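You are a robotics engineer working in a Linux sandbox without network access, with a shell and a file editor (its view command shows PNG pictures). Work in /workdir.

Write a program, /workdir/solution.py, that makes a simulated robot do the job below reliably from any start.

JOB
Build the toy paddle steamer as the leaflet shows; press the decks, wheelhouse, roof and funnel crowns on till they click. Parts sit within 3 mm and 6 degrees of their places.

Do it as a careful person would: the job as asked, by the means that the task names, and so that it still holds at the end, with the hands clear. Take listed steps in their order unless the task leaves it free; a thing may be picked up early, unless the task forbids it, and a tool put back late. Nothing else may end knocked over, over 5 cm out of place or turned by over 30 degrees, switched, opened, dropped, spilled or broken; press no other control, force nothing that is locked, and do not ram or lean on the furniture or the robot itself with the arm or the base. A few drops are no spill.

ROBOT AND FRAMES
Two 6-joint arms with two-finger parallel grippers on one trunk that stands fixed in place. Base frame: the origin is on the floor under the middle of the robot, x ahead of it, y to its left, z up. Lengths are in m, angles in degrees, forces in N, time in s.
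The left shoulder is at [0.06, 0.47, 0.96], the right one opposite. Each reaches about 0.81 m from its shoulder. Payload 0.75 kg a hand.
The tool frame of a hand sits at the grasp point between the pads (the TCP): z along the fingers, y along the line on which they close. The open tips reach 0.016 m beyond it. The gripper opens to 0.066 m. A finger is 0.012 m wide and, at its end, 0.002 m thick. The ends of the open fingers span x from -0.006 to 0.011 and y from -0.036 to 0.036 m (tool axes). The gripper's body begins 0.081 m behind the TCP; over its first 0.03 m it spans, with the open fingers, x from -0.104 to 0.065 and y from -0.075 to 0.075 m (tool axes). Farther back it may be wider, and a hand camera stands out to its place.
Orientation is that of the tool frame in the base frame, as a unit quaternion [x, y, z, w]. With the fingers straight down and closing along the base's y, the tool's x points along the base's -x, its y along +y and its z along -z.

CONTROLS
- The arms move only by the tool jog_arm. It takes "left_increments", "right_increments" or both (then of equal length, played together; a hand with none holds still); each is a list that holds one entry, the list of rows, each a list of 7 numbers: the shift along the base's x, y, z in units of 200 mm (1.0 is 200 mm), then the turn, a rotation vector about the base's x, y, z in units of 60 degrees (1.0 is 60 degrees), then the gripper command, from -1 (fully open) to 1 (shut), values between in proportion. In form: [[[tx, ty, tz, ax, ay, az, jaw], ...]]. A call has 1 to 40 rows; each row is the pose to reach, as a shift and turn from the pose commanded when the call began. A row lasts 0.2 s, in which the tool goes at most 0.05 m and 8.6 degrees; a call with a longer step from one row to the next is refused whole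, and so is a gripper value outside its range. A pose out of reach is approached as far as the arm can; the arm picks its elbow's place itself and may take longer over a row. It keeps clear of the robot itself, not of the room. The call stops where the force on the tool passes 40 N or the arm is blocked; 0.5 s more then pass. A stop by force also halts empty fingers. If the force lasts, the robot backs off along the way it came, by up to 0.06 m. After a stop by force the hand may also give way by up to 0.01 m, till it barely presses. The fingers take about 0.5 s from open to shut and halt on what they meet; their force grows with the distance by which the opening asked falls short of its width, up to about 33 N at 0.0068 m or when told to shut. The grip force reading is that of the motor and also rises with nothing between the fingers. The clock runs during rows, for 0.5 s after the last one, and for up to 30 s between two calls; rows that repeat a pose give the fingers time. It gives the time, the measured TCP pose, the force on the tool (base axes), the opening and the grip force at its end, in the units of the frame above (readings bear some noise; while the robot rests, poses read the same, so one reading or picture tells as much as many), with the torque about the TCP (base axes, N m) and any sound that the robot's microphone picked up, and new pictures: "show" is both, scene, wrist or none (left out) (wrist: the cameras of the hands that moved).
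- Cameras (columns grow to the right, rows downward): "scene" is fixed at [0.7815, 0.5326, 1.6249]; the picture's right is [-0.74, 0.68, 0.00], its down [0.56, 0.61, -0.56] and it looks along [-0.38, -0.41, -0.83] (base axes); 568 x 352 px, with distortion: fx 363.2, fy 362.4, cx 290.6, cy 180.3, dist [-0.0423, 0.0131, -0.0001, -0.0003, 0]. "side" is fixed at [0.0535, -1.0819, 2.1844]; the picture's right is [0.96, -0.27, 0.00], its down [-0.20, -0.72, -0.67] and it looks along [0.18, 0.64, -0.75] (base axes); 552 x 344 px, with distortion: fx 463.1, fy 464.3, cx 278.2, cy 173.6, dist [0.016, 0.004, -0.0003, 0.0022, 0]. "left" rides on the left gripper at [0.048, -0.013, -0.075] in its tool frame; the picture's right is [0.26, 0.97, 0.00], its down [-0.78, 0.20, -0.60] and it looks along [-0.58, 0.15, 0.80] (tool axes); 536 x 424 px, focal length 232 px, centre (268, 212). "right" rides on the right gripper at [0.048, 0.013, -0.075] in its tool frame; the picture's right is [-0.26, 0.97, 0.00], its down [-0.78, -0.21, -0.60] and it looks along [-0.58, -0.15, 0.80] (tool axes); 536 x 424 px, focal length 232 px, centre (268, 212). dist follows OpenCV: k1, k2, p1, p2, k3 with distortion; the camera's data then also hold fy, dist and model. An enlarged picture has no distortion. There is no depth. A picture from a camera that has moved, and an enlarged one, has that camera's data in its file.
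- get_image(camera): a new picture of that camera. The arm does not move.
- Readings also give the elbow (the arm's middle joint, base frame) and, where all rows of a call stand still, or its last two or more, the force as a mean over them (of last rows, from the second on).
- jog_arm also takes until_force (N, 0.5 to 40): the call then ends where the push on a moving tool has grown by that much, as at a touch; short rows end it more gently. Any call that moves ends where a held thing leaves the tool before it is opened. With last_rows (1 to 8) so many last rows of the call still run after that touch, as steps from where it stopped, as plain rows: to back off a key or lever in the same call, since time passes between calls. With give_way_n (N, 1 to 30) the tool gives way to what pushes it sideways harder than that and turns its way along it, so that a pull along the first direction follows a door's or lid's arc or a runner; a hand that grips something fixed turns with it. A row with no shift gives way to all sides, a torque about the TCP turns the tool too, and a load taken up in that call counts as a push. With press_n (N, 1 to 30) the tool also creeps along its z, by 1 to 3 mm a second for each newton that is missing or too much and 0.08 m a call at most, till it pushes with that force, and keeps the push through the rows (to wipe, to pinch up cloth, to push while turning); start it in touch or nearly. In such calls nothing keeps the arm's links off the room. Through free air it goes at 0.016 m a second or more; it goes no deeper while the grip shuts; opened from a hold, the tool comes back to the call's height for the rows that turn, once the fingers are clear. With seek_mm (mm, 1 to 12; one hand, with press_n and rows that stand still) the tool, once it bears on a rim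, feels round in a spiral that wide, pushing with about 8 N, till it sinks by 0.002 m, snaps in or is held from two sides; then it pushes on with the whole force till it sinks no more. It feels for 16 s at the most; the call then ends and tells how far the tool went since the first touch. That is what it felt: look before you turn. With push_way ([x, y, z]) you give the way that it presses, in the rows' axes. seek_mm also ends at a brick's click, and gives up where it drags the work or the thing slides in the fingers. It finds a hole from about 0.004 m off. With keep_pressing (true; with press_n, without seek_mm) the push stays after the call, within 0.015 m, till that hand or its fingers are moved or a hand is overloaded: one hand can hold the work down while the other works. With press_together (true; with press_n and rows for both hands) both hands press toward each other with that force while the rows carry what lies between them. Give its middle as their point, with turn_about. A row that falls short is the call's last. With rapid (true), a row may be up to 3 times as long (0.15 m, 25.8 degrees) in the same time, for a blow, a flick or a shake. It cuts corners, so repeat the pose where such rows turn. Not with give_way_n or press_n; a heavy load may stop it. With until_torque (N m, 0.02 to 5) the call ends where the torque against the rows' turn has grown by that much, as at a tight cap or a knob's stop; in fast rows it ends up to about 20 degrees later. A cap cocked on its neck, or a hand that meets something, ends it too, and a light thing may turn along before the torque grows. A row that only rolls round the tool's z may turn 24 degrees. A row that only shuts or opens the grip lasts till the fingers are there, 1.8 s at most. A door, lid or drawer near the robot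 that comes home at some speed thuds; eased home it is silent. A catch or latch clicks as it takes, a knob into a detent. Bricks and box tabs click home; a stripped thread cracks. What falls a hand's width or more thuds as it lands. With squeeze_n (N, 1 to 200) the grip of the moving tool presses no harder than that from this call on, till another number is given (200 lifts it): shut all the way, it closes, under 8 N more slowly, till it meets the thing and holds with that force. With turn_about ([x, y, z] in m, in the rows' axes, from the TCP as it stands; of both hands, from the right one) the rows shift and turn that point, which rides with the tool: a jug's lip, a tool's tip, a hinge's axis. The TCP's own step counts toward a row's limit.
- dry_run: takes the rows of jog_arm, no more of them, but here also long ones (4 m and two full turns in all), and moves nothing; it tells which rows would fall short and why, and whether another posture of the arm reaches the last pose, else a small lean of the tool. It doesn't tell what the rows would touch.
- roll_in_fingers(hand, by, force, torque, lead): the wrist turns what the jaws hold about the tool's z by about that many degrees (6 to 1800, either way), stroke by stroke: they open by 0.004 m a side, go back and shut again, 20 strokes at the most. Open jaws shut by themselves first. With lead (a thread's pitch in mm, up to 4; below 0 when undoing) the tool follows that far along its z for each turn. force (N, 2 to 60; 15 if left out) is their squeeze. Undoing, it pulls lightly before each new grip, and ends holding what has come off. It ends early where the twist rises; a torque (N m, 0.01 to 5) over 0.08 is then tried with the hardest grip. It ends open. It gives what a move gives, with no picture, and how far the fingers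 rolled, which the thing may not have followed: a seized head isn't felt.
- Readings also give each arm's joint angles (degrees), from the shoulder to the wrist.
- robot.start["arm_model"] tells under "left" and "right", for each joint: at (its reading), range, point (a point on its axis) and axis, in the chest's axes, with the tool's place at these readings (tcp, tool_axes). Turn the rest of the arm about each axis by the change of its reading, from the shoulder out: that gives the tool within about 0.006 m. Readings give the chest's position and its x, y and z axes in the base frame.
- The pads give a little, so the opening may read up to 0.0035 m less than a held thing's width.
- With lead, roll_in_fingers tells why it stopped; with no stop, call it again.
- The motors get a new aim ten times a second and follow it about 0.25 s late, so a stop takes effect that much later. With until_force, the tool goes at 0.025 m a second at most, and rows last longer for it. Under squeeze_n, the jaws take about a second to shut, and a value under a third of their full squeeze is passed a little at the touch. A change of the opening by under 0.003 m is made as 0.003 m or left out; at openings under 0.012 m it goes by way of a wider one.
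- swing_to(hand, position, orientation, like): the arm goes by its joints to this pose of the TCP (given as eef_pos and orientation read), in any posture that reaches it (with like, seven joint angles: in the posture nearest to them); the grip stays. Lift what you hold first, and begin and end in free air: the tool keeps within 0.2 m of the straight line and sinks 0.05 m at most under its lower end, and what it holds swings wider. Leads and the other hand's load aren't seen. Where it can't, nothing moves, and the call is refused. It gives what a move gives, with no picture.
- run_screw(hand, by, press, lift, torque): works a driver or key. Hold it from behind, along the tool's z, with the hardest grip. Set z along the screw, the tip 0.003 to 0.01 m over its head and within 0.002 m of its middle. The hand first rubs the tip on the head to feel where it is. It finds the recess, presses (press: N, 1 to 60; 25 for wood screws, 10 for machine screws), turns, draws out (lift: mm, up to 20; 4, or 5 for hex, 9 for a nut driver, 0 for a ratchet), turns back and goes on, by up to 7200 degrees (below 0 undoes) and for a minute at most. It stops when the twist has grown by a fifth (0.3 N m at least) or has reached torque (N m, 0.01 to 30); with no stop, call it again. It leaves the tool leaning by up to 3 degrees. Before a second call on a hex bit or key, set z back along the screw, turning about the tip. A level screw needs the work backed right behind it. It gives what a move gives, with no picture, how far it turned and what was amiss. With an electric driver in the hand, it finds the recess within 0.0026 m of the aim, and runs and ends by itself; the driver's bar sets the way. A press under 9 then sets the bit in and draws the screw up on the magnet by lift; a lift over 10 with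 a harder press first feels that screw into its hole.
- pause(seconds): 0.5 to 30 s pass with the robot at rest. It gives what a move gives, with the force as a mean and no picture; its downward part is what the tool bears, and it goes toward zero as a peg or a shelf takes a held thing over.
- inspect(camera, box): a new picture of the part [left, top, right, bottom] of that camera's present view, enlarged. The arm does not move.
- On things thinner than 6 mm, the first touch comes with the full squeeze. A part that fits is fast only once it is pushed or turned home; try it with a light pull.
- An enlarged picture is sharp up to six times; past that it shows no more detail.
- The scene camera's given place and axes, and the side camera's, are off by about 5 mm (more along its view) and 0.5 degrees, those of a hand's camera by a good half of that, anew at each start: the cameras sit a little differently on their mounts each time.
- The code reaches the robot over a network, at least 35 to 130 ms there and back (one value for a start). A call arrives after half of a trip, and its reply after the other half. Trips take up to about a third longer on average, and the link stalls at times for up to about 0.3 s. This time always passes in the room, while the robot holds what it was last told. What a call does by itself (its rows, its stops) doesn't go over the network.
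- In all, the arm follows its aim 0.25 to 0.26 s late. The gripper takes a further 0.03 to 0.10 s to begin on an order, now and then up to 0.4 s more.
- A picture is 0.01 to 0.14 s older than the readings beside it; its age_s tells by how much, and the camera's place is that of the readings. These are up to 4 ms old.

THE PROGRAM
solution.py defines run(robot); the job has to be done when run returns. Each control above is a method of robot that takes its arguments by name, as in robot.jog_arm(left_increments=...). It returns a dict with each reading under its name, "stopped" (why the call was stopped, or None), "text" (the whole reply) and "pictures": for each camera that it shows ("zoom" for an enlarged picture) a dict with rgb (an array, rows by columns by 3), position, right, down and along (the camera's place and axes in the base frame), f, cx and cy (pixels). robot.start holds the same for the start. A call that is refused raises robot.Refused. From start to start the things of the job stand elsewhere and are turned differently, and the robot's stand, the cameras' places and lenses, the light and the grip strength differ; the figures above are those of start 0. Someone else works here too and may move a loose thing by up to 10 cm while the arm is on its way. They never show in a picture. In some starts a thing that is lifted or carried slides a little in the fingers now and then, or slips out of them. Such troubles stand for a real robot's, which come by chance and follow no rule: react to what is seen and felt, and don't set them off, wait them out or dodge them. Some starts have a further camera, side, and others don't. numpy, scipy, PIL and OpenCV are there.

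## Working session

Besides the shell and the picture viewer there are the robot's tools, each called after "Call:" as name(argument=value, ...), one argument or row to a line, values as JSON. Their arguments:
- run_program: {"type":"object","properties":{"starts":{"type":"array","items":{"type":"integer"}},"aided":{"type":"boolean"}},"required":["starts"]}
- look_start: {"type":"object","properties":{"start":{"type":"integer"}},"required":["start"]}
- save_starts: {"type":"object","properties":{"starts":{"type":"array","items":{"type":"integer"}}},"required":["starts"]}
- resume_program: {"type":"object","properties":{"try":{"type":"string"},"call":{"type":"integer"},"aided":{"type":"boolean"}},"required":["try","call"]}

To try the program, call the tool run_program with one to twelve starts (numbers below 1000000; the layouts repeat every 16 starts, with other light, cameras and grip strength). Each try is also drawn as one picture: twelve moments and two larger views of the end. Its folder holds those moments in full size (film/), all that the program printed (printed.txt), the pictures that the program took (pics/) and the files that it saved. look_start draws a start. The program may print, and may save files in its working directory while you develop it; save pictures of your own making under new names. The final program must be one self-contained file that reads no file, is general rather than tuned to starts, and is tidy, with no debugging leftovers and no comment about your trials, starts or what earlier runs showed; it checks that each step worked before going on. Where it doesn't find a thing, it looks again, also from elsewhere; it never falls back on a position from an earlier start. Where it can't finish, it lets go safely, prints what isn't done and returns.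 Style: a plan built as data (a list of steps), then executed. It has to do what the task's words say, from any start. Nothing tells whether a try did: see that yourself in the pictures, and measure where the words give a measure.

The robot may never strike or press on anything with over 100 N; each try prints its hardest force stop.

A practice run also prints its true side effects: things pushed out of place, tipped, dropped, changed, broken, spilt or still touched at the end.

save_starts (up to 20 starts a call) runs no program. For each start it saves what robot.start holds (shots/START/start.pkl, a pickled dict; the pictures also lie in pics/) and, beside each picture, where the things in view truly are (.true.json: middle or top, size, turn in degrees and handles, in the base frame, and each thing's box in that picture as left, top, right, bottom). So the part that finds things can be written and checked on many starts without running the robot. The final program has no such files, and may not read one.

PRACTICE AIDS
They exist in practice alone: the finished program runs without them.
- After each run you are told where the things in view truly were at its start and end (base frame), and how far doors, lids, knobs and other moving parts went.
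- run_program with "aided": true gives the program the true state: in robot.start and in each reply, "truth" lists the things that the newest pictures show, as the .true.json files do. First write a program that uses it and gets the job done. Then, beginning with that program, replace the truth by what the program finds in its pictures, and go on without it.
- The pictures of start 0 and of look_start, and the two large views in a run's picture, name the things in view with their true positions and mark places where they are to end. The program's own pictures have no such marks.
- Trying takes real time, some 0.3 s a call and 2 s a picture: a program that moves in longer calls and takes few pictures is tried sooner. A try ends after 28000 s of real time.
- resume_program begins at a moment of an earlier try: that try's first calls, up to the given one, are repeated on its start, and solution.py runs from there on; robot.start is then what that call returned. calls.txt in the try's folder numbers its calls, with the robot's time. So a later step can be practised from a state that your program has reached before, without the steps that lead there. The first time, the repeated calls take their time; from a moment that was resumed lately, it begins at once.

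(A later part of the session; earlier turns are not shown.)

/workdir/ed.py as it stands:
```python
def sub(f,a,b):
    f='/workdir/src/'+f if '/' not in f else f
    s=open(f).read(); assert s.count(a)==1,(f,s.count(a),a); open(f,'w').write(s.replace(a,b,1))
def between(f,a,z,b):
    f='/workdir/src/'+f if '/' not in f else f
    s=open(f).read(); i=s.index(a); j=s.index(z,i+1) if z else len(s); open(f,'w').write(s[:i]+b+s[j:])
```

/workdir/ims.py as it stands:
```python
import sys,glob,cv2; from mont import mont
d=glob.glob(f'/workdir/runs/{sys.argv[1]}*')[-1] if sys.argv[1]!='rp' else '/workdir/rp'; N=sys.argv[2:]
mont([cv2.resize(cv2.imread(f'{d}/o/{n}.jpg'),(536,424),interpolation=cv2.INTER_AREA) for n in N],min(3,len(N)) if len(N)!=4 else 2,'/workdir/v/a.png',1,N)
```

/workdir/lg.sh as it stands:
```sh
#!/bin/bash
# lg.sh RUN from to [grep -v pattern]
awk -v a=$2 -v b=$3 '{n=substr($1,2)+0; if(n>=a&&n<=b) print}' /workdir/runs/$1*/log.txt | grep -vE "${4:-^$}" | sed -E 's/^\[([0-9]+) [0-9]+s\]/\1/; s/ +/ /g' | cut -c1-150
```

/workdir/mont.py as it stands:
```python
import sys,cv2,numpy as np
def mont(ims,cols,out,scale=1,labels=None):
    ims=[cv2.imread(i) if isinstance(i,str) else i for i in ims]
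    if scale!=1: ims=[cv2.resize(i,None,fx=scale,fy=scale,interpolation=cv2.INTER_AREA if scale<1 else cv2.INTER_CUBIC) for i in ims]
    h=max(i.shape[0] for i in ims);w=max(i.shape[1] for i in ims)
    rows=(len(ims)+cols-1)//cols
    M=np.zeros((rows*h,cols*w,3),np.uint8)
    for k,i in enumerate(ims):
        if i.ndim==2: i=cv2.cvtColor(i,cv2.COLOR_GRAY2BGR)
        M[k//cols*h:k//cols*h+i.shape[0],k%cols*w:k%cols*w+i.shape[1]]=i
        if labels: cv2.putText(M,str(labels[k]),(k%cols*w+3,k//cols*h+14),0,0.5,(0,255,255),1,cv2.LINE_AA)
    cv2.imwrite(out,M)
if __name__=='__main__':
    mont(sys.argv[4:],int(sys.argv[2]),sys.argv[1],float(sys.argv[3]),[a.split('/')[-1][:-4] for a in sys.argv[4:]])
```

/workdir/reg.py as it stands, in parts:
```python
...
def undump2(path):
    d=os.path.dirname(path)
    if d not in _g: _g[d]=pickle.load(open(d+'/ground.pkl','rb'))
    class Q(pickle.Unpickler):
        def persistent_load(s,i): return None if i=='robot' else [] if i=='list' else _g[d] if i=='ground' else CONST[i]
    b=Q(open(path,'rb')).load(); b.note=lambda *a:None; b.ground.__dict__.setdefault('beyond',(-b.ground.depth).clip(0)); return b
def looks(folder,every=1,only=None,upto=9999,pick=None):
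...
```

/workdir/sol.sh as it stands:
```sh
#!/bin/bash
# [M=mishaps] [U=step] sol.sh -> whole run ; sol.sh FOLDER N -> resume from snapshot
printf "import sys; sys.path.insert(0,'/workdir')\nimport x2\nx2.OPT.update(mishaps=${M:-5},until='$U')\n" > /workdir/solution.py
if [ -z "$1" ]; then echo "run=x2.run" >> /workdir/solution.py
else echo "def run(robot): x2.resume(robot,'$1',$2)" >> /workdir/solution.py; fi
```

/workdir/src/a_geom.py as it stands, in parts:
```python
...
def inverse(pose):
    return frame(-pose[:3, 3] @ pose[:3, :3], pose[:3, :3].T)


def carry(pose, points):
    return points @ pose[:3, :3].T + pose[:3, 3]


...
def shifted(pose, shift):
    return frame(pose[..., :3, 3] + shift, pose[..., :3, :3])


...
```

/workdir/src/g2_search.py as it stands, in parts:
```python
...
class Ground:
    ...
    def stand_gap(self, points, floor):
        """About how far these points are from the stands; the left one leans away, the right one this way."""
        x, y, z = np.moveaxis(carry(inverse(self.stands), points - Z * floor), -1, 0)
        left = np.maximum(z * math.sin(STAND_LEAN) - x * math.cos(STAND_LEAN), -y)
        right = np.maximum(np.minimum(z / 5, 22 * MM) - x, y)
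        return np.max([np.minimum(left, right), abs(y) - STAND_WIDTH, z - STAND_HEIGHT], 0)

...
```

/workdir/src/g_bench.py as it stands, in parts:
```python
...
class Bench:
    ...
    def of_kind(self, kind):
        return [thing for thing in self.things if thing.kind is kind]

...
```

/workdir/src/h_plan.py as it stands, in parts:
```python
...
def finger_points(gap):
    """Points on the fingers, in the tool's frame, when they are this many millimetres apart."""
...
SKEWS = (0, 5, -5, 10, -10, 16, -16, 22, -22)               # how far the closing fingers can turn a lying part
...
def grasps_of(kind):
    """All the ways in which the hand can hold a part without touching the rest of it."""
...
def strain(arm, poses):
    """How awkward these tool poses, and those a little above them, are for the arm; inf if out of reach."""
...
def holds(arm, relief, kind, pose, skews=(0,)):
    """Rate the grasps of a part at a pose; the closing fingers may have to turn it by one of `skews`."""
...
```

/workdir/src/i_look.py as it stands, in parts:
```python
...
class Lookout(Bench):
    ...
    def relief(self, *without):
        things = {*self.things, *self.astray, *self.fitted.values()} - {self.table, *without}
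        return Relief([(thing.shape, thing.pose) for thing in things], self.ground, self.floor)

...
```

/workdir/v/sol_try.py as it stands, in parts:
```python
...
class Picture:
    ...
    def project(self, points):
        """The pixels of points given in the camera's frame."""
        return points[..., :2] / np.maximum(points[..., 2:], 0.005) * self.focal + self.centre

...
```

```bash
cd /workdir && python ims.py 059_start132 771 773 800 823 && cat src/h_plan.py | sed -n 1,260p
```

```text
from g2_search import *


# ---------------------------------------------------------------- keeping clear of things

CLEARANCES = np.array([0, 1, 2, 3, 5, 8]) * MM
CROWDING = np.array([np.inf, 12, 5, 2.5, 1, 0.4, 0])    # the cost of keeping none, one, ... of them


class Relief:
    """The height of the table and some things on a grid of millimetres, and the leaflet stands behind."""

    def __init__(self, placed, ground, floor):
        self.ground, self.floor, self.corner = ground, floor, ground.GRID[0, 0, :2]
        heights = np.full(np.multiply(ground.depth.shape, round(ground.CELL / MM)), floor, np.float32)
        self.layers = [heights]
        for shape, pose in placed:
            cells = self.cells(carry(pose, shape.corners))
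            (x0, y0), (x1, y1) = np.min(cells, 1), np.max(cells, 1) + 1
            beneath = np.mgrid[x0:x1, y0:y1].reshape(2, -1).T * MM + self.corner
            eye = carry(pose, shape.middle) + 100 * Z
            rays = unit(np.insert(beneath, 2, floor, 1) - eye)
            top = eye[2] + cast([(shape, shifted(pose, -eye))], rays)[0] * rays[:, 2]
            heights[x0:x1, y0:y1] = np.maximum(heights[x0:x1, y0:y1], top.reshape(x1 - x0, y1 - y0))
        for step in np.diff(CLEARANCES):
            disc = cv2.getStructuringElement(cv2.MORPH_ELLIPSE, (2 * round(step / MM) + 1,) * 2)
            self.layers.append(cv2.dilate(self.layers[-1], disc) + np.float32(step / 2))

    def cells(self, points):
        return tuple(np.clip((points[..., axis] - self.corner[axis]) / MM + 0.5, 0, size - 1).astype(int)
                     for axis, size in enumerate(self.layers[0].shape))

    def headroom(self, points, layer=-1):
        """How far each set of points could sink before it touches a layer."""
        return (points[..., 2] - self.layers[layer][self.cells(points)]).min(-1)

    def bumps(self, shape, poses):
        """Whether a shape that slid to each of these poses would have run into anything."""
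        points = carry_all(poses, skin_points(shape)[::3])
        return (self.headroom(points, 0) < -3 * MM) | (self.ground.stand_gap(points, self.floor).min(-1) < 0)

    def crowding(self, poses, gap):
        """The cost of the clearance that the hand keeps at each of these poses, and of a blocked view."""
        fingers, body = carry_all(poses, finger_points(round(gap / MM))), carry_all(poses, HAND_BODY)
        cells = np.ravel_multi_index(self.cells(fingers), self.layers[0].shape)
        kept = sum((fingers[..., 2] > layer.take(cells)).all(-1) for layer in self.layers)
        near = self.ground.stand_gap(fingers[..., ::2, :], self.floor).min(-1)
        far = self.ground.stand_gap(body[..., HAND_CORNERS, :], self.floor).min(-1)
        cost = CROWDING[np.minimum(kept, np.searchsorted(CLEARANCES, near / 2))] + 15 * np.exp(-abs(far) / (10 * MM))
        cost += 4 * (self.headroom(carry_all(poses, SIGHT_LINES), 0) < 0)
        return np.where((self.headroom(body) > 0) & (far > 6 * MM), cost, np.inf)


@functools.cache
def finger_points(gap):
    """Points on the fingers, in the tool's frame, when they are this many millimetres apart."""
    points = []
    for solid in finger_pair(gap).solids:
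        first, last = solid.body.outlines[[0, -1]]
        inner = Y * math.copysign(gap / 2 * MM, first[0, 1])
        for share in (0, 0.05, 0.12, 0.2, 0.3, 0.42, 0.56, 0.7, 0.85) if solid.exact else (0, 0.3, 0.6):
            outline = inner + (first + share * (last - first) - inner) * (1 if solid.exact else (1.3, 1.22, 1))
            count = 2 if solid.exact and share < 0.25 else 4
            points += [outline + k / count * (np.roll(outline, 1, 0) - outline) for k in range(count)]
    return np.concatenate(points)


def box_points(x0, x1, half_y, z0, z1):
    """Points on the sides and the front of a box in the tool's frame (mm)."""
    grid = np.mgrid[x0:x1:1j * ((x1 - x0) // 18 + 2),
                    -half_y:half_y:1j * (half_y // 9 + 2),
                    z0:z1:1j * ((z0 - z1) // 22 + 2)]
    shell = np.ones(grid.shape[1:], bool)
    shell[1:-1, 1:-1, 1:] = False
    return grid[:, shell].T * MM


HAND_BODY = np.concatenate([box_points(-28, 28, 77, -79, -112), box_points(36, 70, 34, -64, -112),
                            box_points(-106, -36, 32, -84, -140), box_points(-40, 45, 40, -125, -215)])
HAND_CORNERS = ConvexHull(HAND_BODY).vertices
SIGHT_LINES = np.concatenate([np.linspace(PINCH, np.array([48, y, -75]) * MM, 16)[3:12] for y in (-13, 13)])


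@functools.cache
def skin_points(shape):
    """Points all over the convex skin of a shape."""
    hull = ConvexHull(shape.corners)
    shares = np.random.default_rng(0).dirichlet([0.6] * 3, 300)
    points = np.r_[shape.corners, (shares @ hull.points[hull.simplices]).reshape(-1, 3)]
    return points[np.unique(points // (7 * MM), axis=0, return_index=True)[1]]


# ---------------------------------------------------------------- choosing grasps

LOWEST = np.array([-120, -70, -55, -165, 19, -165]) * DEG
HIGHEST = np.array([120, 66, 80, 165, 118, 165]) * DEG
TRUNK_ROOM = 0.195                                          # how far ahead of the shoulders a hand clears the trunk
BITE = 1.7 * MM                                             # how far the fingertips reach past a pinch at least
SKEWS = (0, 5, -5, 10, -10, 16, -16, 22, -22)               # how far the closing fingers can turn a lying part
OPENINGS = ((16 * MM, 0), (10 * MM, 0.4), (6 * MM, 2))      # how much wider than a part to open, and the cost


@dataclass
class Grasps:
    poses: np.ndarray       # of the tool in the part's frame, by grasp and by look-alike turn of the part
    widths: np.ndarray
    costs: np.ndarray       # by grasp and by opening
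    sinks: np.ndarray       # how the tool goes on from a shy pose, though the fingertips may then brush something


@functools.cache
def grasps_of(kind):
    """All the ways in which the hand can hold a part without touching the rest of it."""
    def grazes(pose, gap, shifts):
        return any(kind.shape.contains(carry(pose, finger_points(round(gap)) + shift * MM)) for shift in shifts)

    poses, widths, costs, sinks = [], [], [], []
    pitches = Rotation.from_rotvec(np.outer(np.arange(0, 360, 5), Y * DEG)).as_matrix()
    for point, heading, width, shy, cost in kind.pinches:
        if heading == 'up':
            bases = [turn(X * 90 * DEG), turn(-X * 90 * DEG)]
        else:
            headings = np.arange(0, 360, 15) if heading is None else np.array([heading, heading + 180])
            bases = [turn(Z * (angle - 90) * DEG) for angle in headings[:max(1, len(headings) // kind.symmetry)]]
        rotations = (np.array(bases)[:, None] @ pitches).reshape(-1, 3, 3)
        for pose in frame(np.array(point) * MM - rotations @ PINCH, rotations):
            inward, row = unit(pose[:3, 2] * (1, 1, 0)), []
            pose = shifted(pose, -shy * MM * inward)
            for spare, extra in OPENINGS[::-1]:
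                if grazes(pose, min(width + spare / MM, WIDEST / MM), (Z / 2, 2 * X, -2 * X, 2 * Y, -2 * Y)):
                    break
                row.insert(0, cost + extra)
            if row and not grazes(pose, width + 1.5, (X, -X)) and not kind.shape.contains(carry(pose, HAND_BODY)):
                poses.append(kind.turns @ pose)
                widths.append(width * MM)
                costs.append([np.inf] * (len(OPENINGS) - len(row)) + row)
                bite = ((carry(pose, finger_points(0)) - np.array(point) * MM) @ inward).max()
                sinks.append(frame(max(BITE - bite, 0) * inward @ pose[:3, :3]))
    return Grasps(*map(np.array, (poses, widths, costs, sinks)))


def strain(arm, poses):
    """How awkward these tool poses, and those a little above them, are for the arm; inf if out of reach."""
    result, downward = np.full(poses.shape[:-2], np.inf), poses[..., 2, 2] < -0.5
    poses = poses[downward]
    sight = unit(poses[:, :3, :3] @ (PINCH - arm.camera.base[:3, 3]))
    total = (np.arccos(np.minimum(-poses[:, 2, 2], 1)) / (22 * DEG)) ** 2 + 5 * np.maximum(-sight[:, 2] - 0.85, 0)
    ahead = (poses[:, :3, 3] - 0.085 * poses[:, :3, 2] - arm.shoulder.pose[:3, 3])[:, 0]
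    total += np.exp(np.minimum((TRUNK_ROOM - ahead) / (6 * MM), 9))
    for lift in (0, 50):
        angles = arm.angles_for(at(z=lift) @ poses)
        spare = np.minimum(angles - LOWEST, HIGHEST - angles).min(-1)
        total += np.where(spare > 0, np.exp(-abs(spare) / (8 * DEG)), np.inf)
    result[downward] = total
    return result


@dataclass
class Holds:
    """For each grasp of a part at one pose: its cost, its best look-alike, the tool's pose and the gap."""
    costs: np.ndarray
    twins: np.ndarray
    tools: np.ndarray
    gaps: np.ndarray


def holds(arm, relief, kind, pose, skews=(0,)):
    """Rate the grasps of a part at a pose; the closing fingers may have to turn it by one of `skews`."""
    grasps = grasps_of(kind)
    count, square = len(grasps.poses), pose @ grasps.poses @ frame(PINCH)
    best = Holds(np.full(count, np.inf), np.zeros(count, int), np.zeros((count, 4, 4)), np.zeros(count))
    for skew in np.multiply(skews, DEG):
        tools = frame(square[..., :3, 3], turn(Z * skew) @ square[..., :3, :3]) @ frame(-PINCH)
        strains = strain(arm, tools) + abs(skew) / (2 * DEG)
        if skew:
            rows = np.flatnonzero(strains.min(1) < best.costs)
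            strains[rows] += 10 * relief.bumps(kind.shape, tools[rows, :1] @ np.linalg.inv(grasps.poses[rows, :1]))
        for width, (opening, (spare, _)) in itertools.product(set(grasps.widths), enumerate(OPENINGS)):
            gap = min((width + 12 * MM * math.sin(abs(skew))) / math.cos(skew) + spare, WIDEST)
            least = strains + np.where(grasps.widths == width, grasps.costs[:, opening], np.inf)[:, None]
            for twins in np.argsort(least, 1).T:
                rows = np.flatnonzero(least[np.arange(count), twins] + 0.2 < best.costs)
                if not len(rows):
                    break
                costs = least[rows, twins[rows]] + relief.crowding(tools[rows, twins[rows]], gap)
                rows, costs = rows[costs < best.costs[rows]], costs[costs < best.costs[rows]]
                best.costs[rows], best.gaps[rows] = costs, gap
                best.twins[rows], best.tools[rows] = twins[rows], tools[rows, twins[rows]]
    return best


# ---------------------------------------------------------------- choosing places and routes

HANDLING = 5    # the cost of one more pick and place


def stretch(arm, points, axes=None):
    """A quick guess at the strain of working at these points, the hand leaning only along `axes` if given."""
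    offset = (points - SHOULDERS[arm.side])[..., :2]
    way, least = unit(offset) if axes is None else axes[..., :2], np.inf
    for tilt in range(-50, 51, 10):
        wrist = length(offset - 0.215 * math.sin(tilt * DEG) * way)
        least = np.minimum(least, (tilt / 22) ** 2 + np.exp(np.maximum(wrist - 0.565, 0.25 - wrist) / 0.015))
    return least


def places(kind, ups, ground, floor, taken):
    """Poses at which a part could rest on the table, by attitude and spot, and the room around each."""
    rotations = attitudes(kind, ups)
    spots = ground.GRID[::4, ::4][ground.depth[::4, ::4] > 30 * MM]
    heights = floor - (kind.shape.corners @ rotations[:, 2].T).min(0)
    poses = frame(spots + heights[:, None, None] * Z, rotations[:, None])
    room = np.min([ndimage.distance_transform_edt(~ground.under(taken)) * ground.CELL, ground.depth,
                   ground.stand_gap(ground.GRID, 0) - 10 * MM], 0)
    outline = skin_points(kind.shape)
    outline = outline[::1 + len(outline) // 150]
    return poses, np.array([room[ground.cells(carry_all(row, outline))].min(-1) for row in poses])


def resting_places(bench, thing, ups, taken):
    """A choice of free places on the table that suit either arm or both, and what each costs."""
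    poses, room = places(thing.kind, ups, bench.ground, bench.floor, taken)
    costs = np.where(room > 8 * MM, 8 * np.exp(-room.clip(0) / 0.022), np.inf)
    costs += 3 * length(poses[..., :3, 3] - thing.pose[:3, 3]) + 5 * np.exp(-bench.ground.inland(poses[..., 3]) / 0.03)
    costs += np.where(abs(poses[..., 2, 2]) > 0.9, {MAST: np.inf, PILLAR: 2 * HANDLING}.get(thing.kind, 0), 0)
    left, right = (stretch(arm, poses[0, :, :3, 3]) for arm in bench.arms)
    chosen = {pair for guess in (2 * left, left + right, (left + right) / 3, 2 * right)
              for pair in enumerate((costs + guess).argmin(1))}
    return {Step('table', thing.kind, 'table', inverse(bench.table.pose) @ poses[pair], 0): costs[pair]
            for pair in sorted(chosen) if costs[pair] < np.inf}


def hindrance(corners, thing):
    """How steeply something with these corners rises beside a part."""
    return np.max((corners[:, 2] - thing.middle[2]) / (length((corners - thing.middle)[:, :2]) + 10 * MM)).clip(0)


def berth_gap(sites, thing):
    """How much room, beyond what the hand needs, a loose part has beside a hull at each of these sites."""
    outline = thing.corners[ConvexHull(thing.corners[:, :2]).vertices]
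    local = (np.r_[outline, (outline + np.roll(outline, 1, 0)) / 2] - sites[..., None, :3, 3]) @ sites[..., :3, :3]
    keel = local[..., :2].clip((-125 * MM, 0), (102 * MM, 0))
    gap = length(local[..., :2] - keel).min(-1) - 36 * MM
    built = itertools.takewhile(lambda step: step.kind is not thing.kind, PLAN)
    return gap - 14 * MM - 0.25 * max((BERTHS[step.name][2, 3] for step in built), default=0)


def haulage(sites, thing, fetch, bring):
    """The cost of taking a part to a hull at each of these sites.

    `fetch` and `bring` are the costs of holding it where it lies and where it belongs, by arm, grasp and site.
    """
    gap, layovers = berth_gap(sites, thing), {MAST: 20, PILLAR: 4, MAIN_DECK: 6}.get(thing.kind, 2)
    passed = 2 * (min(np.min(fetch), 40) + np.min(bring, (0, 1))) + HANDLING * layovers
    direct = 2 * np.maximum(fetch, bring).min((0, 1)) + HANDLING * 2 * np.exp(-gap.clip(0) / 0.012)
    return np.where(gap > 0, np.minimum(direct, passed), passed)


def promising_sites(bench, hull, parts):
    """Some different poses of the hull that seem within reach, and the cost of having it stand there."""
```

View /workdir/v/a.png

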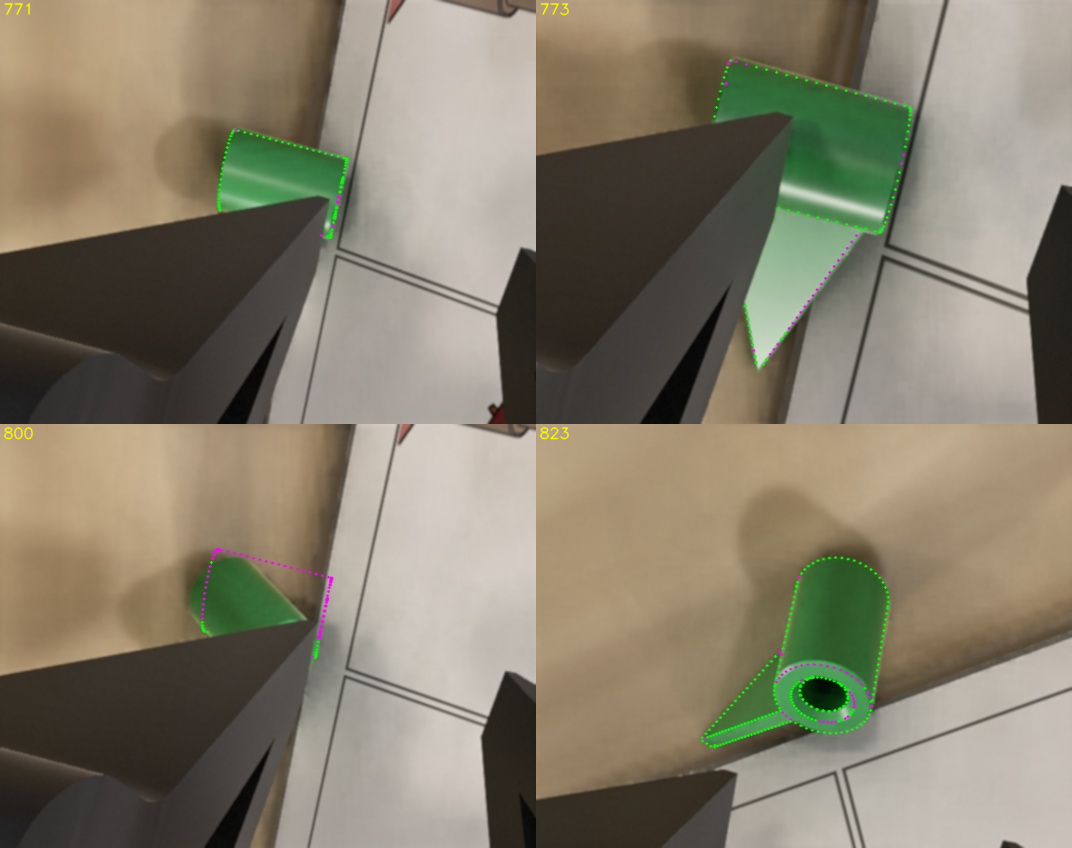

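```bash
cd /workdir && sed -n 260,431p src/h_plan.py; cat ims.py; cat reg.py | head -60
```

```text
    """Some different poses of the hull that seem within reach, and the cost of having it stand there."""
    taken = [rack.corners for rack in bench.of_kind(RACK)]
    sites, room = places(HULL, (HULL.up,), bench.ground, bench.floor, taken)
    costs = np.r_[0, HANDLING + 8 * np.exp(-room[room > 15 * MM] / 0.022)]
    sites = np.r_[[hull.pose], sites[room > 15 * MM]]
    costs += (np.arccos(np.clip(sites[:, :3, 0] @ hull.pose[:3, 0], -1, 1)) / (70 * DEG)) ** 2
    costs += 130 * np.exp(-bench.ground.inland(sites[:, :3, 3]) / 0.045)
    guesses = costs.copy()
    for step, thing in parts.items():
        berths = (sites @ BERTHS[step.name])[None, :, :3, 3]
        axes = sites[:, :3, 0] if step.kind in (MOTOR, BALLAST, MAIN_DECK, WHEEL, SALOON) else None
        guesses += haulage(sites, thing, [[[stretch(arm, thing.middle)]] for arm in bench.arms],
                           [stretch(arm, berths, axes) for arm in bench.arms])
    ends, chosen = carry_all(sites, np.array([X, -X]) * 0.1), []
    for _ in range(20):
        chosen.append(guesses.argmin())
        guesses[length(ends - ends[chosen[-1]]).max(1) < 30 * MM] = np.inf
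    return sites[chosen], costs[chosen]


def building_site(bench, hull):
    """Where the hull should stand, away from the table's edge, for the arms to reach all seats with least handling."""
    def grasp_costs(kind, pose, placed, skews=(0,)):
        relief = Relief(placed + racks, bench.ground, bench.floor)
        return np.array([holds(arm, relief, kind, pose, skews).costs for arm in bench.arms])

    racks = [(rack.shape, rack.pose) for rack in bench.of_kind(RACK)]
    supply = {kind: iter(bench.of_kind(kind)) for kind in KIT}
    parts = {step: thing for step in PLAN if (thing := next(supply[step.kind], None))}
    (sites, costs), boat = promising_sites(bench, hull, parts), [(HULL.shape, at())]
    for step, thing in parts.items():
        berth = BERTHS[step.name]
        bring = [grasp_costs(step.kind, site @ berth, [(shape, site @ pose) for shape, pose in boat]) for site in sites]
        costs += haulage(sites, thing, grasp_costs(step.kind, thing.pose, [], SKEWS)[..., None], np.stack(bring, -1))
        boat.append((step.kind.shape, berth))
    bench.site_costs = costs  # DEV
    return sites[costs.argmin()]


@dataclass
class Errand:
    """Something that an arm is to do with a part."""
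    arm: Arm
    thing: Thing
    cost: float             # of the part's whole way
    reach: np.ndarray       # the tool's pose in the part's frame when it gets there
    gaps: tuple             # how wide to open when coming and when leaving

    def source(self, height):
        """The tool's pose this far (mm) above where it meets the part."""
        return at(z=height) @ self.thing.pose @ self.reach


@dataclass
class Tow(Errand):
    """Pulling a part over the table with the shut fingers behind it."""
    pull: np.ndarray        # the tool's shift
    result: np.ndarray      # where the part should end


@dataclass
class Leg(Errand):
    """One pick and place."""
    step: Step              # where it leads
    carrier: Node           # what is to bear the part there
    width: float
    grasp: np.ndarray       # the tool's pose in the part's frame once the fingers are closed
    twin: np.ndarray        # the look-alike turn of the part that is to match the seat
    offset: np.ndarray = field(default_factory=at)      # how to aim off the seat, in the carrier's frame

    def target(self, height):
        """The tool's pose that has the held part this far (mm) above its seat."""
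        return self.carrier.pose @ at(z=height) @ self.offset @ self.step.seat @ inverse(self.thing.local @ self.twin)

    @property
    def miss(self):
        """How far the part is from its seat (mm)."""
        pose, middle = inverse(self.carrier.pose) @ self.thing.pose @ self.twin, self.thing.shape.middle
        return (carry(pose, middle) - carry(self.step.seat, middle)) / MM

    @property
    def engaged(self):
        """Whether the part is already in the mouth of its seat and need hardly be turned."""
        askew = length(twist_between(self.arm.tool.pose, self.target(0))[3:]) > 4 * DEG
        return length(self.miss[:2]) < 3 and abs(self.miss[2]) < self.step.depth - 2.2 and not askew


def cheapest(errands):
    return min(filter(None, errands), key=lambda errand: errand.cost, default=None)


def first_leg(bench, relief, thing, stops):
    """The start of the cheapest way to bring a part to a final stop, or None.

    A stop is (its step, its pose, its cost, whether it is final).
    """
    steps, poses, extras, finals = zip((None, thing.pose, 0, False), *stops)
    grasps = grasps_of(thing.kind)
    skews = (0,) if thing.kind.symmetry == ROUND and thing.upright else SKEWS
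    rated = [[holds(arm, relief, thing.kind, pose, (0,) if index else skews) for index, pose in enumerate(poses)]
             for arm in bench.arms]
    care = np.array([2 if final and step.depth else 1 for step, final in zip(steps, finals)])
    costs = np.array([[hold.costs for hold in row] for row in rated]) * care[:, None]
    costs += bench.whim * bench.random.exponential(size=(2, 1, costs.shape[2]))
    legs = np.array([(costs[:, [start]] + costs).min((0, 2)) for start in range(len(poses))]) + HANDLING + extras
    legs += 3 * bench.whim * bench.random.exponential(size=len(poses))
    totals, following, _ = csgraph.dijkstra(legs.T, indices=np.flatnonzero(finals), min_only=True,
                                            return_predecessors=True)
    if totals[0] == np.inf:
        return None
    stop = following[0]
    side, row = np.unravel_index((costs[:, 0] + costs[:, stop]).argmin(), costs[:, 0].shape)
    start, end, sink = rated[side][0], rated[side][stop], grasps.sinks[row]
    grasp, last = (grasps.poses[row, hold.twins[row]] @ sink for hold in (start, end))
    return Leg(bench.arms[side], thing, cost=totals[0], reach=inverse(thing.pose) @ start.tools[row] @ sink,
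               gaps=(start.gaps[row], end.gaps[row]), step=steps[stop], carrier=bench.fitted[steps[stop].onto],
               width=grasps.widths[row], grasp=grasp, twin=grasp @ inverse(last))


def easiest_hold(bench, relief, kind, pose):
    return min(holds(arm, relief, kind, pose, SKEWS).costs.min() for arm in bench.arms)


@functools.cache
def hooks():
    """Poses of the shut fingers from which they can pull on a point at the origin, against the x axis."""
    turns = [turn(turn(Z * way * DEG) @ Y * -lean * DEG) @ turn(Z * spin * DEG) @ turn(Y * math.pi)
             for lean in range(6, 50, 7) for way in range(-40, 41, 20) for spin in range(-90, 91, 45)]
    poses = frame(rotation=np.array(turns)) @ frame(-PINCH)
    poses = shifted(poses, np.outer(carry_all(poses, finger_points(0))[..., 2].min(1), -Z))
    return np.concatenate([at(x=behind) @ poses for behind in range(10, 32, 4)])


def tows(bench, thing, ignored=()):
    """The ways to pull a part that cannot be grasped to where it can."""
    def rate(relief, tools):
        rows = np.isfinite(costs)
        costs[rows] += relief.crowding(tools[rows], 0)

    whole, around = bench.relief(*ignored), bench.relief(thing, *ignored)
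    present = easiest_hold(bench, around, thing.kind, thing.pose)
    level = np.r_[thing.middle[:2], thing.bottom + 3 * MM]
    for arm, bearing, share in itertools.product(bench.arms, range(-60, 61, 15), (0.12, 0.3, 0.5, 0.7, 0.88)):
        x, y, _ = level - SHOULDERS[arm.side]
        heading = turn(Z * (math.atan2(y, x) + bearing * DEG))
        away, across = heading[:, 0], (thing.corners - level) @ heading[:, 1]
        eye = level + heading @ (0.3, across.min() + share * np.ptp(across), 0)
        (depth,), _, _, (normal,) = cast([(thing.shape, shifted(thing.pose, -eye))], -away[None])
        for distance in np.array([15, 30, 45]) * MM if normal @ away > 0.85 else ():
            touch, pull = eye - depth * away, -(distance + 5 * MM) * away
            swing = np.cross(touch - level, -away) / (length(touch - level) ** 2 + 0.6 * thing.shape.radius ** 2)
            result = frame(touch - distance * away, turn(distance * swing)) @ shifted(thing.pose, -touch)
            if around.bumps(thing.shape, result) or bench.ground.inland(level + pull) < 20 * MM:
                break
            tools = frame(touch, heading) @ hooks()
            costs = strain(arm, tools) + strain(arm, shifted(tools, pull)) + 2 * abs(tools[:, :3, 1] @ away)
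            rate(whole, tools)
            rate(around, shifted(tools, pull))
            if costs.min() < np.inf and (hold := easiest_hold(bench, around, thing.kind, result)) < present - 2:
                reach = inverse(thing.pose) @ tools[costs.argmin()]
                yield Tow(arm, thing, costs.min() + 2 * hold, reach, (0, 0), pull, result)


def blocker(bench, thing):
    """A neighbour that has to go before a part can be grasped or pulled, if there is one."""
    others = sorted(set(bench.loose) - {thing}, key=lambda other: -hindrance(other.corners, thing))[:4]
    for count in range(len(others) + 1):
        gone = others[:count]
        hold = easiest_hold(bench, bench.relief(thing, *gone), thing.kind, thing.pose)
        if hold < np.inf or any(tows(bench, thing, gone)):
            return gone[-1:]
    return []
import sys,glob,cv2; from mont import mont
d=glob.glob(f'/workdir/runs/{sys.argv[1]}*')[-1] if sys.argv[1]!='rp' else '/workdir/rp'; N=sys.argv[2:]
mont([cv2.resize(cv2.imread(f'{d}/o/{n}.jpg'),(536,424),interpolation=cv2.INTER_AREA) for n in N],min(3,len(N)) if len(N)!=4 else 2,'/workdir/v/a.png',1,N)
"""Iterate over logged looks: (folder, n, builder, view, [things])."""
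from x2 import *
import re,glob,x2
_g={}
def undump2(path):
    d=os.path.dirname(path)
    if d not in _g: _g[d]=pickle.load(open(d+'/ground.pkl','rb'))
    class Q(pickle.Unpickler):
        def persistent_load(s,i): return None if i=='robot' else [] if i=='list' else _g[d] if i=='ground' else CONST[i]
    b=Q(open(path,'rb')).load(); b.note=lambda *a:None; b.ground.__dict__.setdefault('beyond',(-b.ground.depth).clip(0)); return b
def looks(folder,every=1,only=None,upto=9999,pick=None):
    L={int(m[1]):[re.match(r'(.*?) (\d\.\d\d)',w.strip()).groups() for w in m[2].split(';')] for m in re.finditer(r'\[(\d+) \d+s\]   look (.+)',open(f'runs/{folder}/log.txt').read())}
    L={n:w for n,w in L.items() if not only or any(k in only for k,_ in w)}; L={n:L[n] for n in list(L)[::every]}
    for n,(name,kw,out) in enumerate(records(f'runs/{folder}/rec.pkl')):
        if n>upto: return
        if n in L and (pick is None or n in pick):
            b=undump2(f'runs/{folder}/s/{n}.pkl'); arm=[a for a in b.arms if a.side==kw['camera']][0]
            v=View(out['pictures'].get('zoom') or out['pictures'][arm.side],b.wood[arm],arm)
            T=[min(b.of_kind(KIND[k]),key=lambda t:length(t.middle-carry(arm.tool.pose,PINCH))) for k,_ in L[n] if not only or k in only]
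            yield n,b,v,T
KIND={k.name:k for k in CONST if isinstance(k,Kind)}
def fit(b,v,t,shape=None,slack=None,off=None):
    others=v.scene(o for o in b.things if o not in [t]+t.riders)
    pose,cov=t.doubt_from(v.arm.camera)
    if slack is not None: R=in_axes(v.camera[:3,:3].T); cov=cov+R@slack@R.T
    if off is not None: pose=pose@off
    return fit_shape(v,shape or t.whole,pose,cov,others)
```

```bash
cd /workdir && cat > foot.py <<'EOF'
"""foot.py FOLDER:N ... : estimated stand foot line (and lines 5 mm apart) in logged looks"""
from reg import *
from mont import mont
ims=[]
for a in sys.argv[1:]:
    f,n=a.split(':')
    for n,b,v,T in looks(f,pick=[int(n)],upto=int(n)):
        im=cv2.resize((v.rgb[...,::-1].clip(0,1)*255).astype(np.uint8),(536,424)); z=536/v.size[0]
        for x,col in ((0,(255,0,255)),(-5,(255,0,0)),(5,(0,0,255))):
            P=np.linspace((x,-430,0),(x,430,0),900)*MM; c=carry(inverse(v.camera),carry(b.ground.stands,P)+Z*b.floor)
            for p in v.project(c[c[:,2]>.01])*z: cv2.circle(im,tuple(p.astype(int).tolist()),1,col,-1)
        t=T[-1]; print(a,(carry(inverse(b.ground.stands),t.middle-Z*b.floor)/MM).round(1),(inverse(b.ground.stands)@t.pose)[:3,2].round(2),'gap',(b.ground.stand_gap(t.corners,b.floor).min()/MM).round(1))
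        ims.append(im)
mont(ims,3,'v/a.png',1,sys.argv[1:])
EOF
for d in runs/05[4-9]_start{116,164,132} runs/049_start100; do [ -d $d ] && (echo $d; grep -E "LEG (TOW )?flag" $d/log.txt | cut -c1-150; grep -m3 "look flag" $d/log.txt); done
```

```text
runs/054_start116
[847 1000s] LEG flag -> table left cost 45.3 tilt 47/50 skew 0 pinch [1. 3. 9.] spare [ 6. 16.] [0.7  0.19] [0.43 0.05] real 1433 cpu 121 rss 765
[857 1015s] LEG flag -> table left cost 84.3 tilt 50/16 skew 16 pinch [1. 3. 9.] spare [10. 16.] [0.7  0.19] [0.42 0.04] real 1461 cpu 135 rss 765
[883 1058s] LEG flag -> table right cost 41.0 tilt 42/50 skew 0 pinch [1. 3. 9.] spare [10. 16.] [0.41 0.03] [ 0.45 -0.32] real 1504 cpu 139 rss 765
[905 1094s] LEG flag -> flag right cost 6.9 tilt 5/5 skew 0 pinch [-17.  -0.  10.] spare [16. 16.] [ 0.43 -0.3 ] [ 0.39 -0.1 ] real 1538 cpu 141 rss 7
[849 1009s]   look flag 0.43 d1.5/0.4
[859 1032s]   look flag 0.72 d1.8/24.3
[862 1036s]   look flag 0.89 d1.5/9.2
runs/056_start164
[912 1082s] LEG flag -> table left cost 68.6 tilt 41/18 skew 0 pinch [ 1. -3.  9.] spare [16. 16.] [0.7  0.19] [0.43 0.03] real 1502 cpu 141 rss 766
[935 1112s] LEG flag -> table left cost 73.5 tilt 38/16 skew 0 pinch [ 1. -3.  9.] spare [16. 16.] [0.7  0.19] [0.42 0.03] real 1537 cpu 151 rss 766
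[914 1096s]   look flag 0.85 d3.9/19.0
[938 1128s]   look flag 0.91 d0.5/3.4
[942 1132s]   look flag 0.81 d0.9/3.2
runs/057_start164
[912 0s] LEG flag -> table left cost 68.6 tilt 41/18 skew 0 pinch [ 0. -1.  9.] spare [16. 16.] [0.7  0.19] [0.43 0.03] real 10 cpu 11 rss 248
[936 1115s] LEG flag -> table left cost 70.0 tilt 40/16 skew 0 pinch [ 0. -0.  9.] spare [16. 16.] [0.7  0.19] [0.42 0.03] real 44 cpu 19 rss 302
[966 1157s] LEG flag -> table right cost 41.1 tilt 42/50 skew 0 pinch [ 1. -3.  9.] spare [10. 16.] [0.41 0.02] [ 0.45 -0.33] real 82 cpu 23 rss 302
[990 1196s] LEG flag -> flag right cost 5.5 tilt 5/5 skew 0 pinch [-17.  -0.  10.] spare [16. 16.] [ 0.43 -0.31] [ 0.39 -0.12] real 114 cpu 25 rss 302
[914 1096s]   look flag 0.96 d2.9/18.9
[939 1130s]   look flag 0.85 d0.8/3.2
[943 1133s]   look flag 0.79 d0.4/1.8
runs/059_start132
[769 832s] LEG flag -> table left cost 64.2 tilt 35/1 skew 0 pinch [-0.  0.  9.] spare [ 6. 16.] [0.62 0.29] [0.34 0.13] real 1111 cpu 130 rss 747
[797 868s] LEG flag -> table left cost 66.6 tilt 36/1 skew 0 pinch [-0.  0.  9.] spare [ 6. 16.] [0.62 0.29] [0.35 0.14] real 1150 cpu 142 rss 747
[821 899s] LEG flag -> table left cost 28.7 tilt 18/30 skew 0 pinch [ 0. -0. 10.] spare [16. 16.] [0.62 0.29] [0.56 0.33] real 1180 cpu 147 rss 747
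[842 924s] LEG flag -> flag left cost 9.5 tilt 15/15 skew 0 pinch [-17.  -0.  10.] spare [16. 16.] [0.55 0.3 ] [ 0.3  -0.05] real 1202 cpu 148 rss 747
[771 848s]   look flag 0.98 d0.8/0.3
[773 849s]   look flag 0.89 d0.6/0.5
[800 886s]   look flag 0.40 d1.6/0.1
runs/049_start100
[809 923s] LEG flag -> table left cost 57.1 tilt 34/6 skew 0 pinch [0. 0. 9.] spare [ 6. 16.] [0.61 0.29] [0.35 0.14] real 1086 cpu 118 rss 759
[811 939s]   look flag 0.94 d0.9/0.4
[813 941s]   look flag 0.98 d0.8/0.1
[820 947s]   look flag 0.29 d0.3/0.1
```

```bash
cd /workdir && python foot.py 059_start132:771 059_start132:823 049_start100:811 054_start116:849 054_start116:859 056_start164:914; ./lg.sh 049_start100 809 860 | cut -c1-150 | head -20
```

```text
059_start132:771 [ -8.1 322.3   6. ] [-0.83  0.01 -0.55] gap 2.8
059_start132:823 [-10.2 319.2   9. ] [ 0.11 -0.26  0.96] gap 2.7
049_start100:811 [ -9.4 321.6   6.4] [ 0.83 -0.02  0.56] gap 4.6
054_start116:849 [ -8.1 323.    5.4] [ 0.02 -0.07  1.  ] gap -1.4
054_start116:859 [-14.6 323.2  11.3] [ 0.82 -0.11  0.57] gap 5.6
056_start164:914 [-11.7 322.6   7.7] [-0.62  0.14 -0.77] gap 8.0
809 look hull 0.94 d0.5/0.2; life ring 0.76 d0.7/1.4
809 PLACED life ring life ring [ 0.3 0.5 -0.2] [1.3 0.4 0.4]
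809 LEG flag -> table left cost 57.1 tilt 34/6 skew 0 pinch [0. 0. 9.] spare [ 6. 16.] [0.61 0.29] [0.35 0.14] real 1086 cpu 118 rss 759
811 look flag 0.94 d0.9/0.4
812 approach 17 2 [ 0.7 -1.1 1.9] 
813 look flag 0.98 d0.8/0.1
814 approach 11 2 [2. 0.6 4. ] 
815 approach 11 0.7 [0.8 0.6 1.5] 
816 approach 0 2 [-0.3 -0.7 1.9] 
817 approach 0 0.7 [ 1. -0.1 1.9] 
818 approach 0 0 [-0. -1. 0.2] 
819 approach 0 0 [ 0.4 -0.4 0.4] 
820 look flag 0.29 d0.3/0.1
820 MISHAP the flag is not where it was
```

View /workdir/v/a.png

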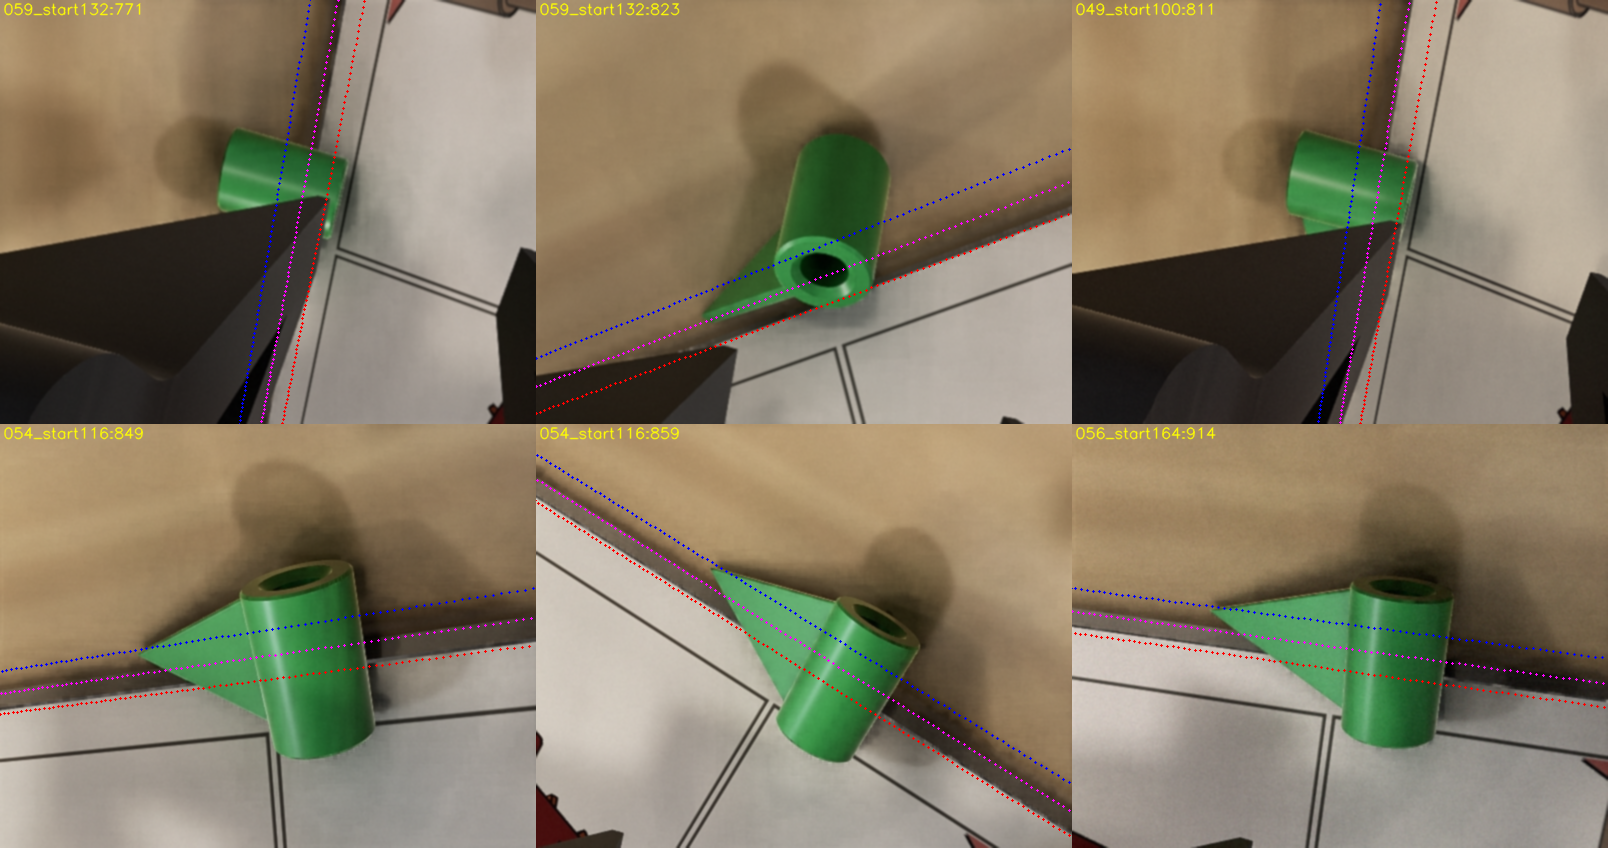

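```bash
cd /workdir && cat > t1.py <<'EOF'
from reg import *
import h_plan
CASES=[('059_start132',773),('049_start100',813),('054_start116',862),('056_start164',938),('057_start164',939)]
for f,n in CASES:
    try: b=undump2(f'runs/{f}/s/{n}.pkl')
    except Exception as e: print(f,e); continue
    t=b.of_kind(FLAG)[0]; R=b.relief(t); G=grasps_of(FLAG); arm=b.arms[0]
    print(f,'gap',(b.ground.stand_gap(t.corners,b.floor).min()/MM).round(1))
    h=holds(arm,R,FLAG,t.pose,SKEWS)
    for w in sorted(set(G.widths)):
        rows=np.flatnonzero((G.widths==w)&np.isfinite(h.costs)); rows=rows[np.argsort(h.costs[rows])]
        for r in rows[:3]:
            T=h.tools[r]; near=b.ground.stand_gap(carry(T@G.sinks[r],finger_points(round(h.gaps[r]/MM))),b.floor).min()
            print('  w %.1f n %d cost %.1f strain %.1f tilt %.0f near %.1f low %.1f gap %.0f'%(w/MM,len(rows),h.costs[r],strain(arm,T[None])[0],math.acos(-T[2,2])/DEG,near/MM,(carry(T@G.sinks[r],finger_points(round(h.gaps[r]/MM)))[:,2].min()-b.floor)/MM,h.gaps[r]/MM),'y',G.poses[r,0][:3,1].round(2),'z',G.poses[r,0][:3,2].round(2))
EOF
python t1.py
```

```text
059_start132 gap 2.5
  w 12.8 n 114 cost 8.2 strain 2.8 tilt 30 near 6.9 low 4.4 gap 29 y [0.87 0.5  0.  ] z [-0.5   0.86  0.09]
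  w 12.8 n 114 cost 8.2 strain 2.9 tilt 30 near 7.8 low 3.2 gap 29 y [ 0.87 -0.5   0.  ] z [-0.5  -0.86 -0.09]
  w 12.8 n 114 cost 8.7 strain 1.6 tilt 25 near 6.2 low 5.2 gap 29 y [ 0.87 -0.5   0.  ] z [-0.49 -0.85 -0.17]
  w 18.0 n 8 cost 17.6 strain 3.5 tilt 34 near 5.7 low 0.2 gap 24 y [ 0.  0. -1.] z [-0.26  0.97  0.  ]
  w 18.0 n 8 cost 17.6 strain 3.5 tilt 34 near 5.7 low 0.2 gap 24 y [0. 0. 1.] z [-0.26 -0.97  0.  ]
  w 18.0 n 8 cost 17.6 strain 3.6 tilt 34 near 5.7 low 0.2 gap 24 y [ 0.  0. -1.] z [-0.26 -0.97 -0.  ]
049_start100 gap 4.2
  w 12.8 n 117 cost 8.2 strain 2.8 tilt 30 near 7.6 low 4.3 gap 29 y [0.87 0.5  0.  ] z [-0.5   0.86  0.09]
  w 12.8 n 117 cost 8.2 strain 2.8 tilt 30 near 8.4 low 3.2 gap 29 y [ 0.87 -0.5   0.  ] z [-0.5  -0.86 -0.09]
  w 12.8 n 117 cost 8.6 strain 1.6 tilt 25 near 6.8 low 5.2 gap 29 y [ 0.87 -0.5   0.  ] z [-0.49 -0.85 -0.17]
  w 18.0 n 12 cost 17.3 strain 3.2 tilt 35 near 6.5 low 0.0 gap 24 y [0. 0. 1.] z [-0.17 -0.98  0.  ]
  w 18.0 n 12 cost 17.3 strain 3.2 tilt 35 near 6.5 low 0.0 gap 24 y [ 0.  0. -1.] z [-0.17  0.98  0.  ]
  w 18.0 n 12 cost 17.3 strain 3.3 tilt 35 near 6.5 low 0.0 gap 24 y [ 0.  0. -1.] z [-0.17 -0.98 -0.  ]
054_start116 gap 5.5
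  w 12.8 n 16 cost 11.4 strain 5.4 tilt 45 near 9.4 low 1.8 gap 23 y [0.87 0.5  0.  ] z [-0.49  0.85 -0.17]
  w 12.8 n 16 cost 12.4 strain 4.8 tilt 40 near 8.7 low 1.7 gap 30 y [ 0.87 -0.5   0.  ] z [-0.5  -0.86  0.09]
  w 12.8 n 16 cost 13.0 strain 4.6 tilt 39 near 8.7 low 3.9 gap 29 y [ 0.91 -0.42  0.  ] z [-0.42 -0.9   0.09]
056_start164 gap 4.8
  w 12.8 n 19 cost 9.7 strain 4.6 tilt 40 near 8.5 low 2.2 gap 29 y [ 0.87 -0.5   0.  ] z [-0.5  -0.86  0.09]
  w 12.8 n 19 cost 9.8 strain 4.7 tilt 40 near 7.6 low 3.3 gap 29 y [0.87 0.5  0.  ] z [-0.5   0.86 -0.09]
  w 12.8 n 19 cost 10.3 strain 4.6 tilt 40 near 9.0 low 1.7 gap 29 y [0.87 0.5  0.  ] z [-0.5   0.86 -0.09]
057_start164 gap 4.7
  w 12.8 n 25 cost 9.5 strain 4.7 tilt 41 near 10.3 low 3.5 gap 23 y [ 0.87 -0.5   0.  ] z [-0.5  -0.86  0.09]
  w 12.8 n 25 cost 9.8 strain 4.7 tilt 41 near 8.9 low 4.1 gap 29 y [0.87 0.5  0.  ] z [-0.5   0.86 -0.09]
  w 12.8 n 25 cost 10.1 strain 4.7 tilt 41 near 10.7 low 3.0 gap 23 y [0.87 0.5  0.  ] z [-0.5   0.86 -0.09]
  w 18.0 n 4 cost 21.5 strain 5.0 tilt 40 near 6.6 low 0.0 gap 25 y [0. 0. 1.] z [-0.64  0.77 -0.  ]
  w 18.0 n 4 cost 21.5 strain 5.0 tilt 40 near 6.6 low 0.0 gap 25 y [ 0.  0. -1.] z [-0.64 -0.77 -0.  ]
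  w 18.0 n 4 cost 23.6 strain 4.5 tilt 38 near 7.2 low 0.0 gap 26 y [0. 0. 1.] z [-0.57  0.82 -0.  ]
```

```bash
cd /workdir && python - <<'EOF'
from ed import *
sub('h_plan.py','''        """The tool's pose this far (mm) above where it meets the part."""
        return at(z=height) @ self.thing.pose @ self.reach
''','''        """The tool's pose this far (mm) above where it meets the part; open fingers come down along their pads."""
        pose = self.thing.pose @ self.reach
        rise = Z - pose[:3, 1] * pose[2, 1] if self.gaps[0] else Z
        return shifted(pose, height * MM * rise / rise[2])
''')
EOF
grep -n "source(" src/*.py | cut -c1-150; M=8 ./sol.sh 059_start132 769
```

```text
src/h_plan.py:308:    def source(self, height):
src/j_work.py:69:        top = max(thing.top - carry(errand.source(0), PINCH)[2], 0) / MM
src/j_work.py:71:        self.travel(arm, errand.source(top + 30))
```

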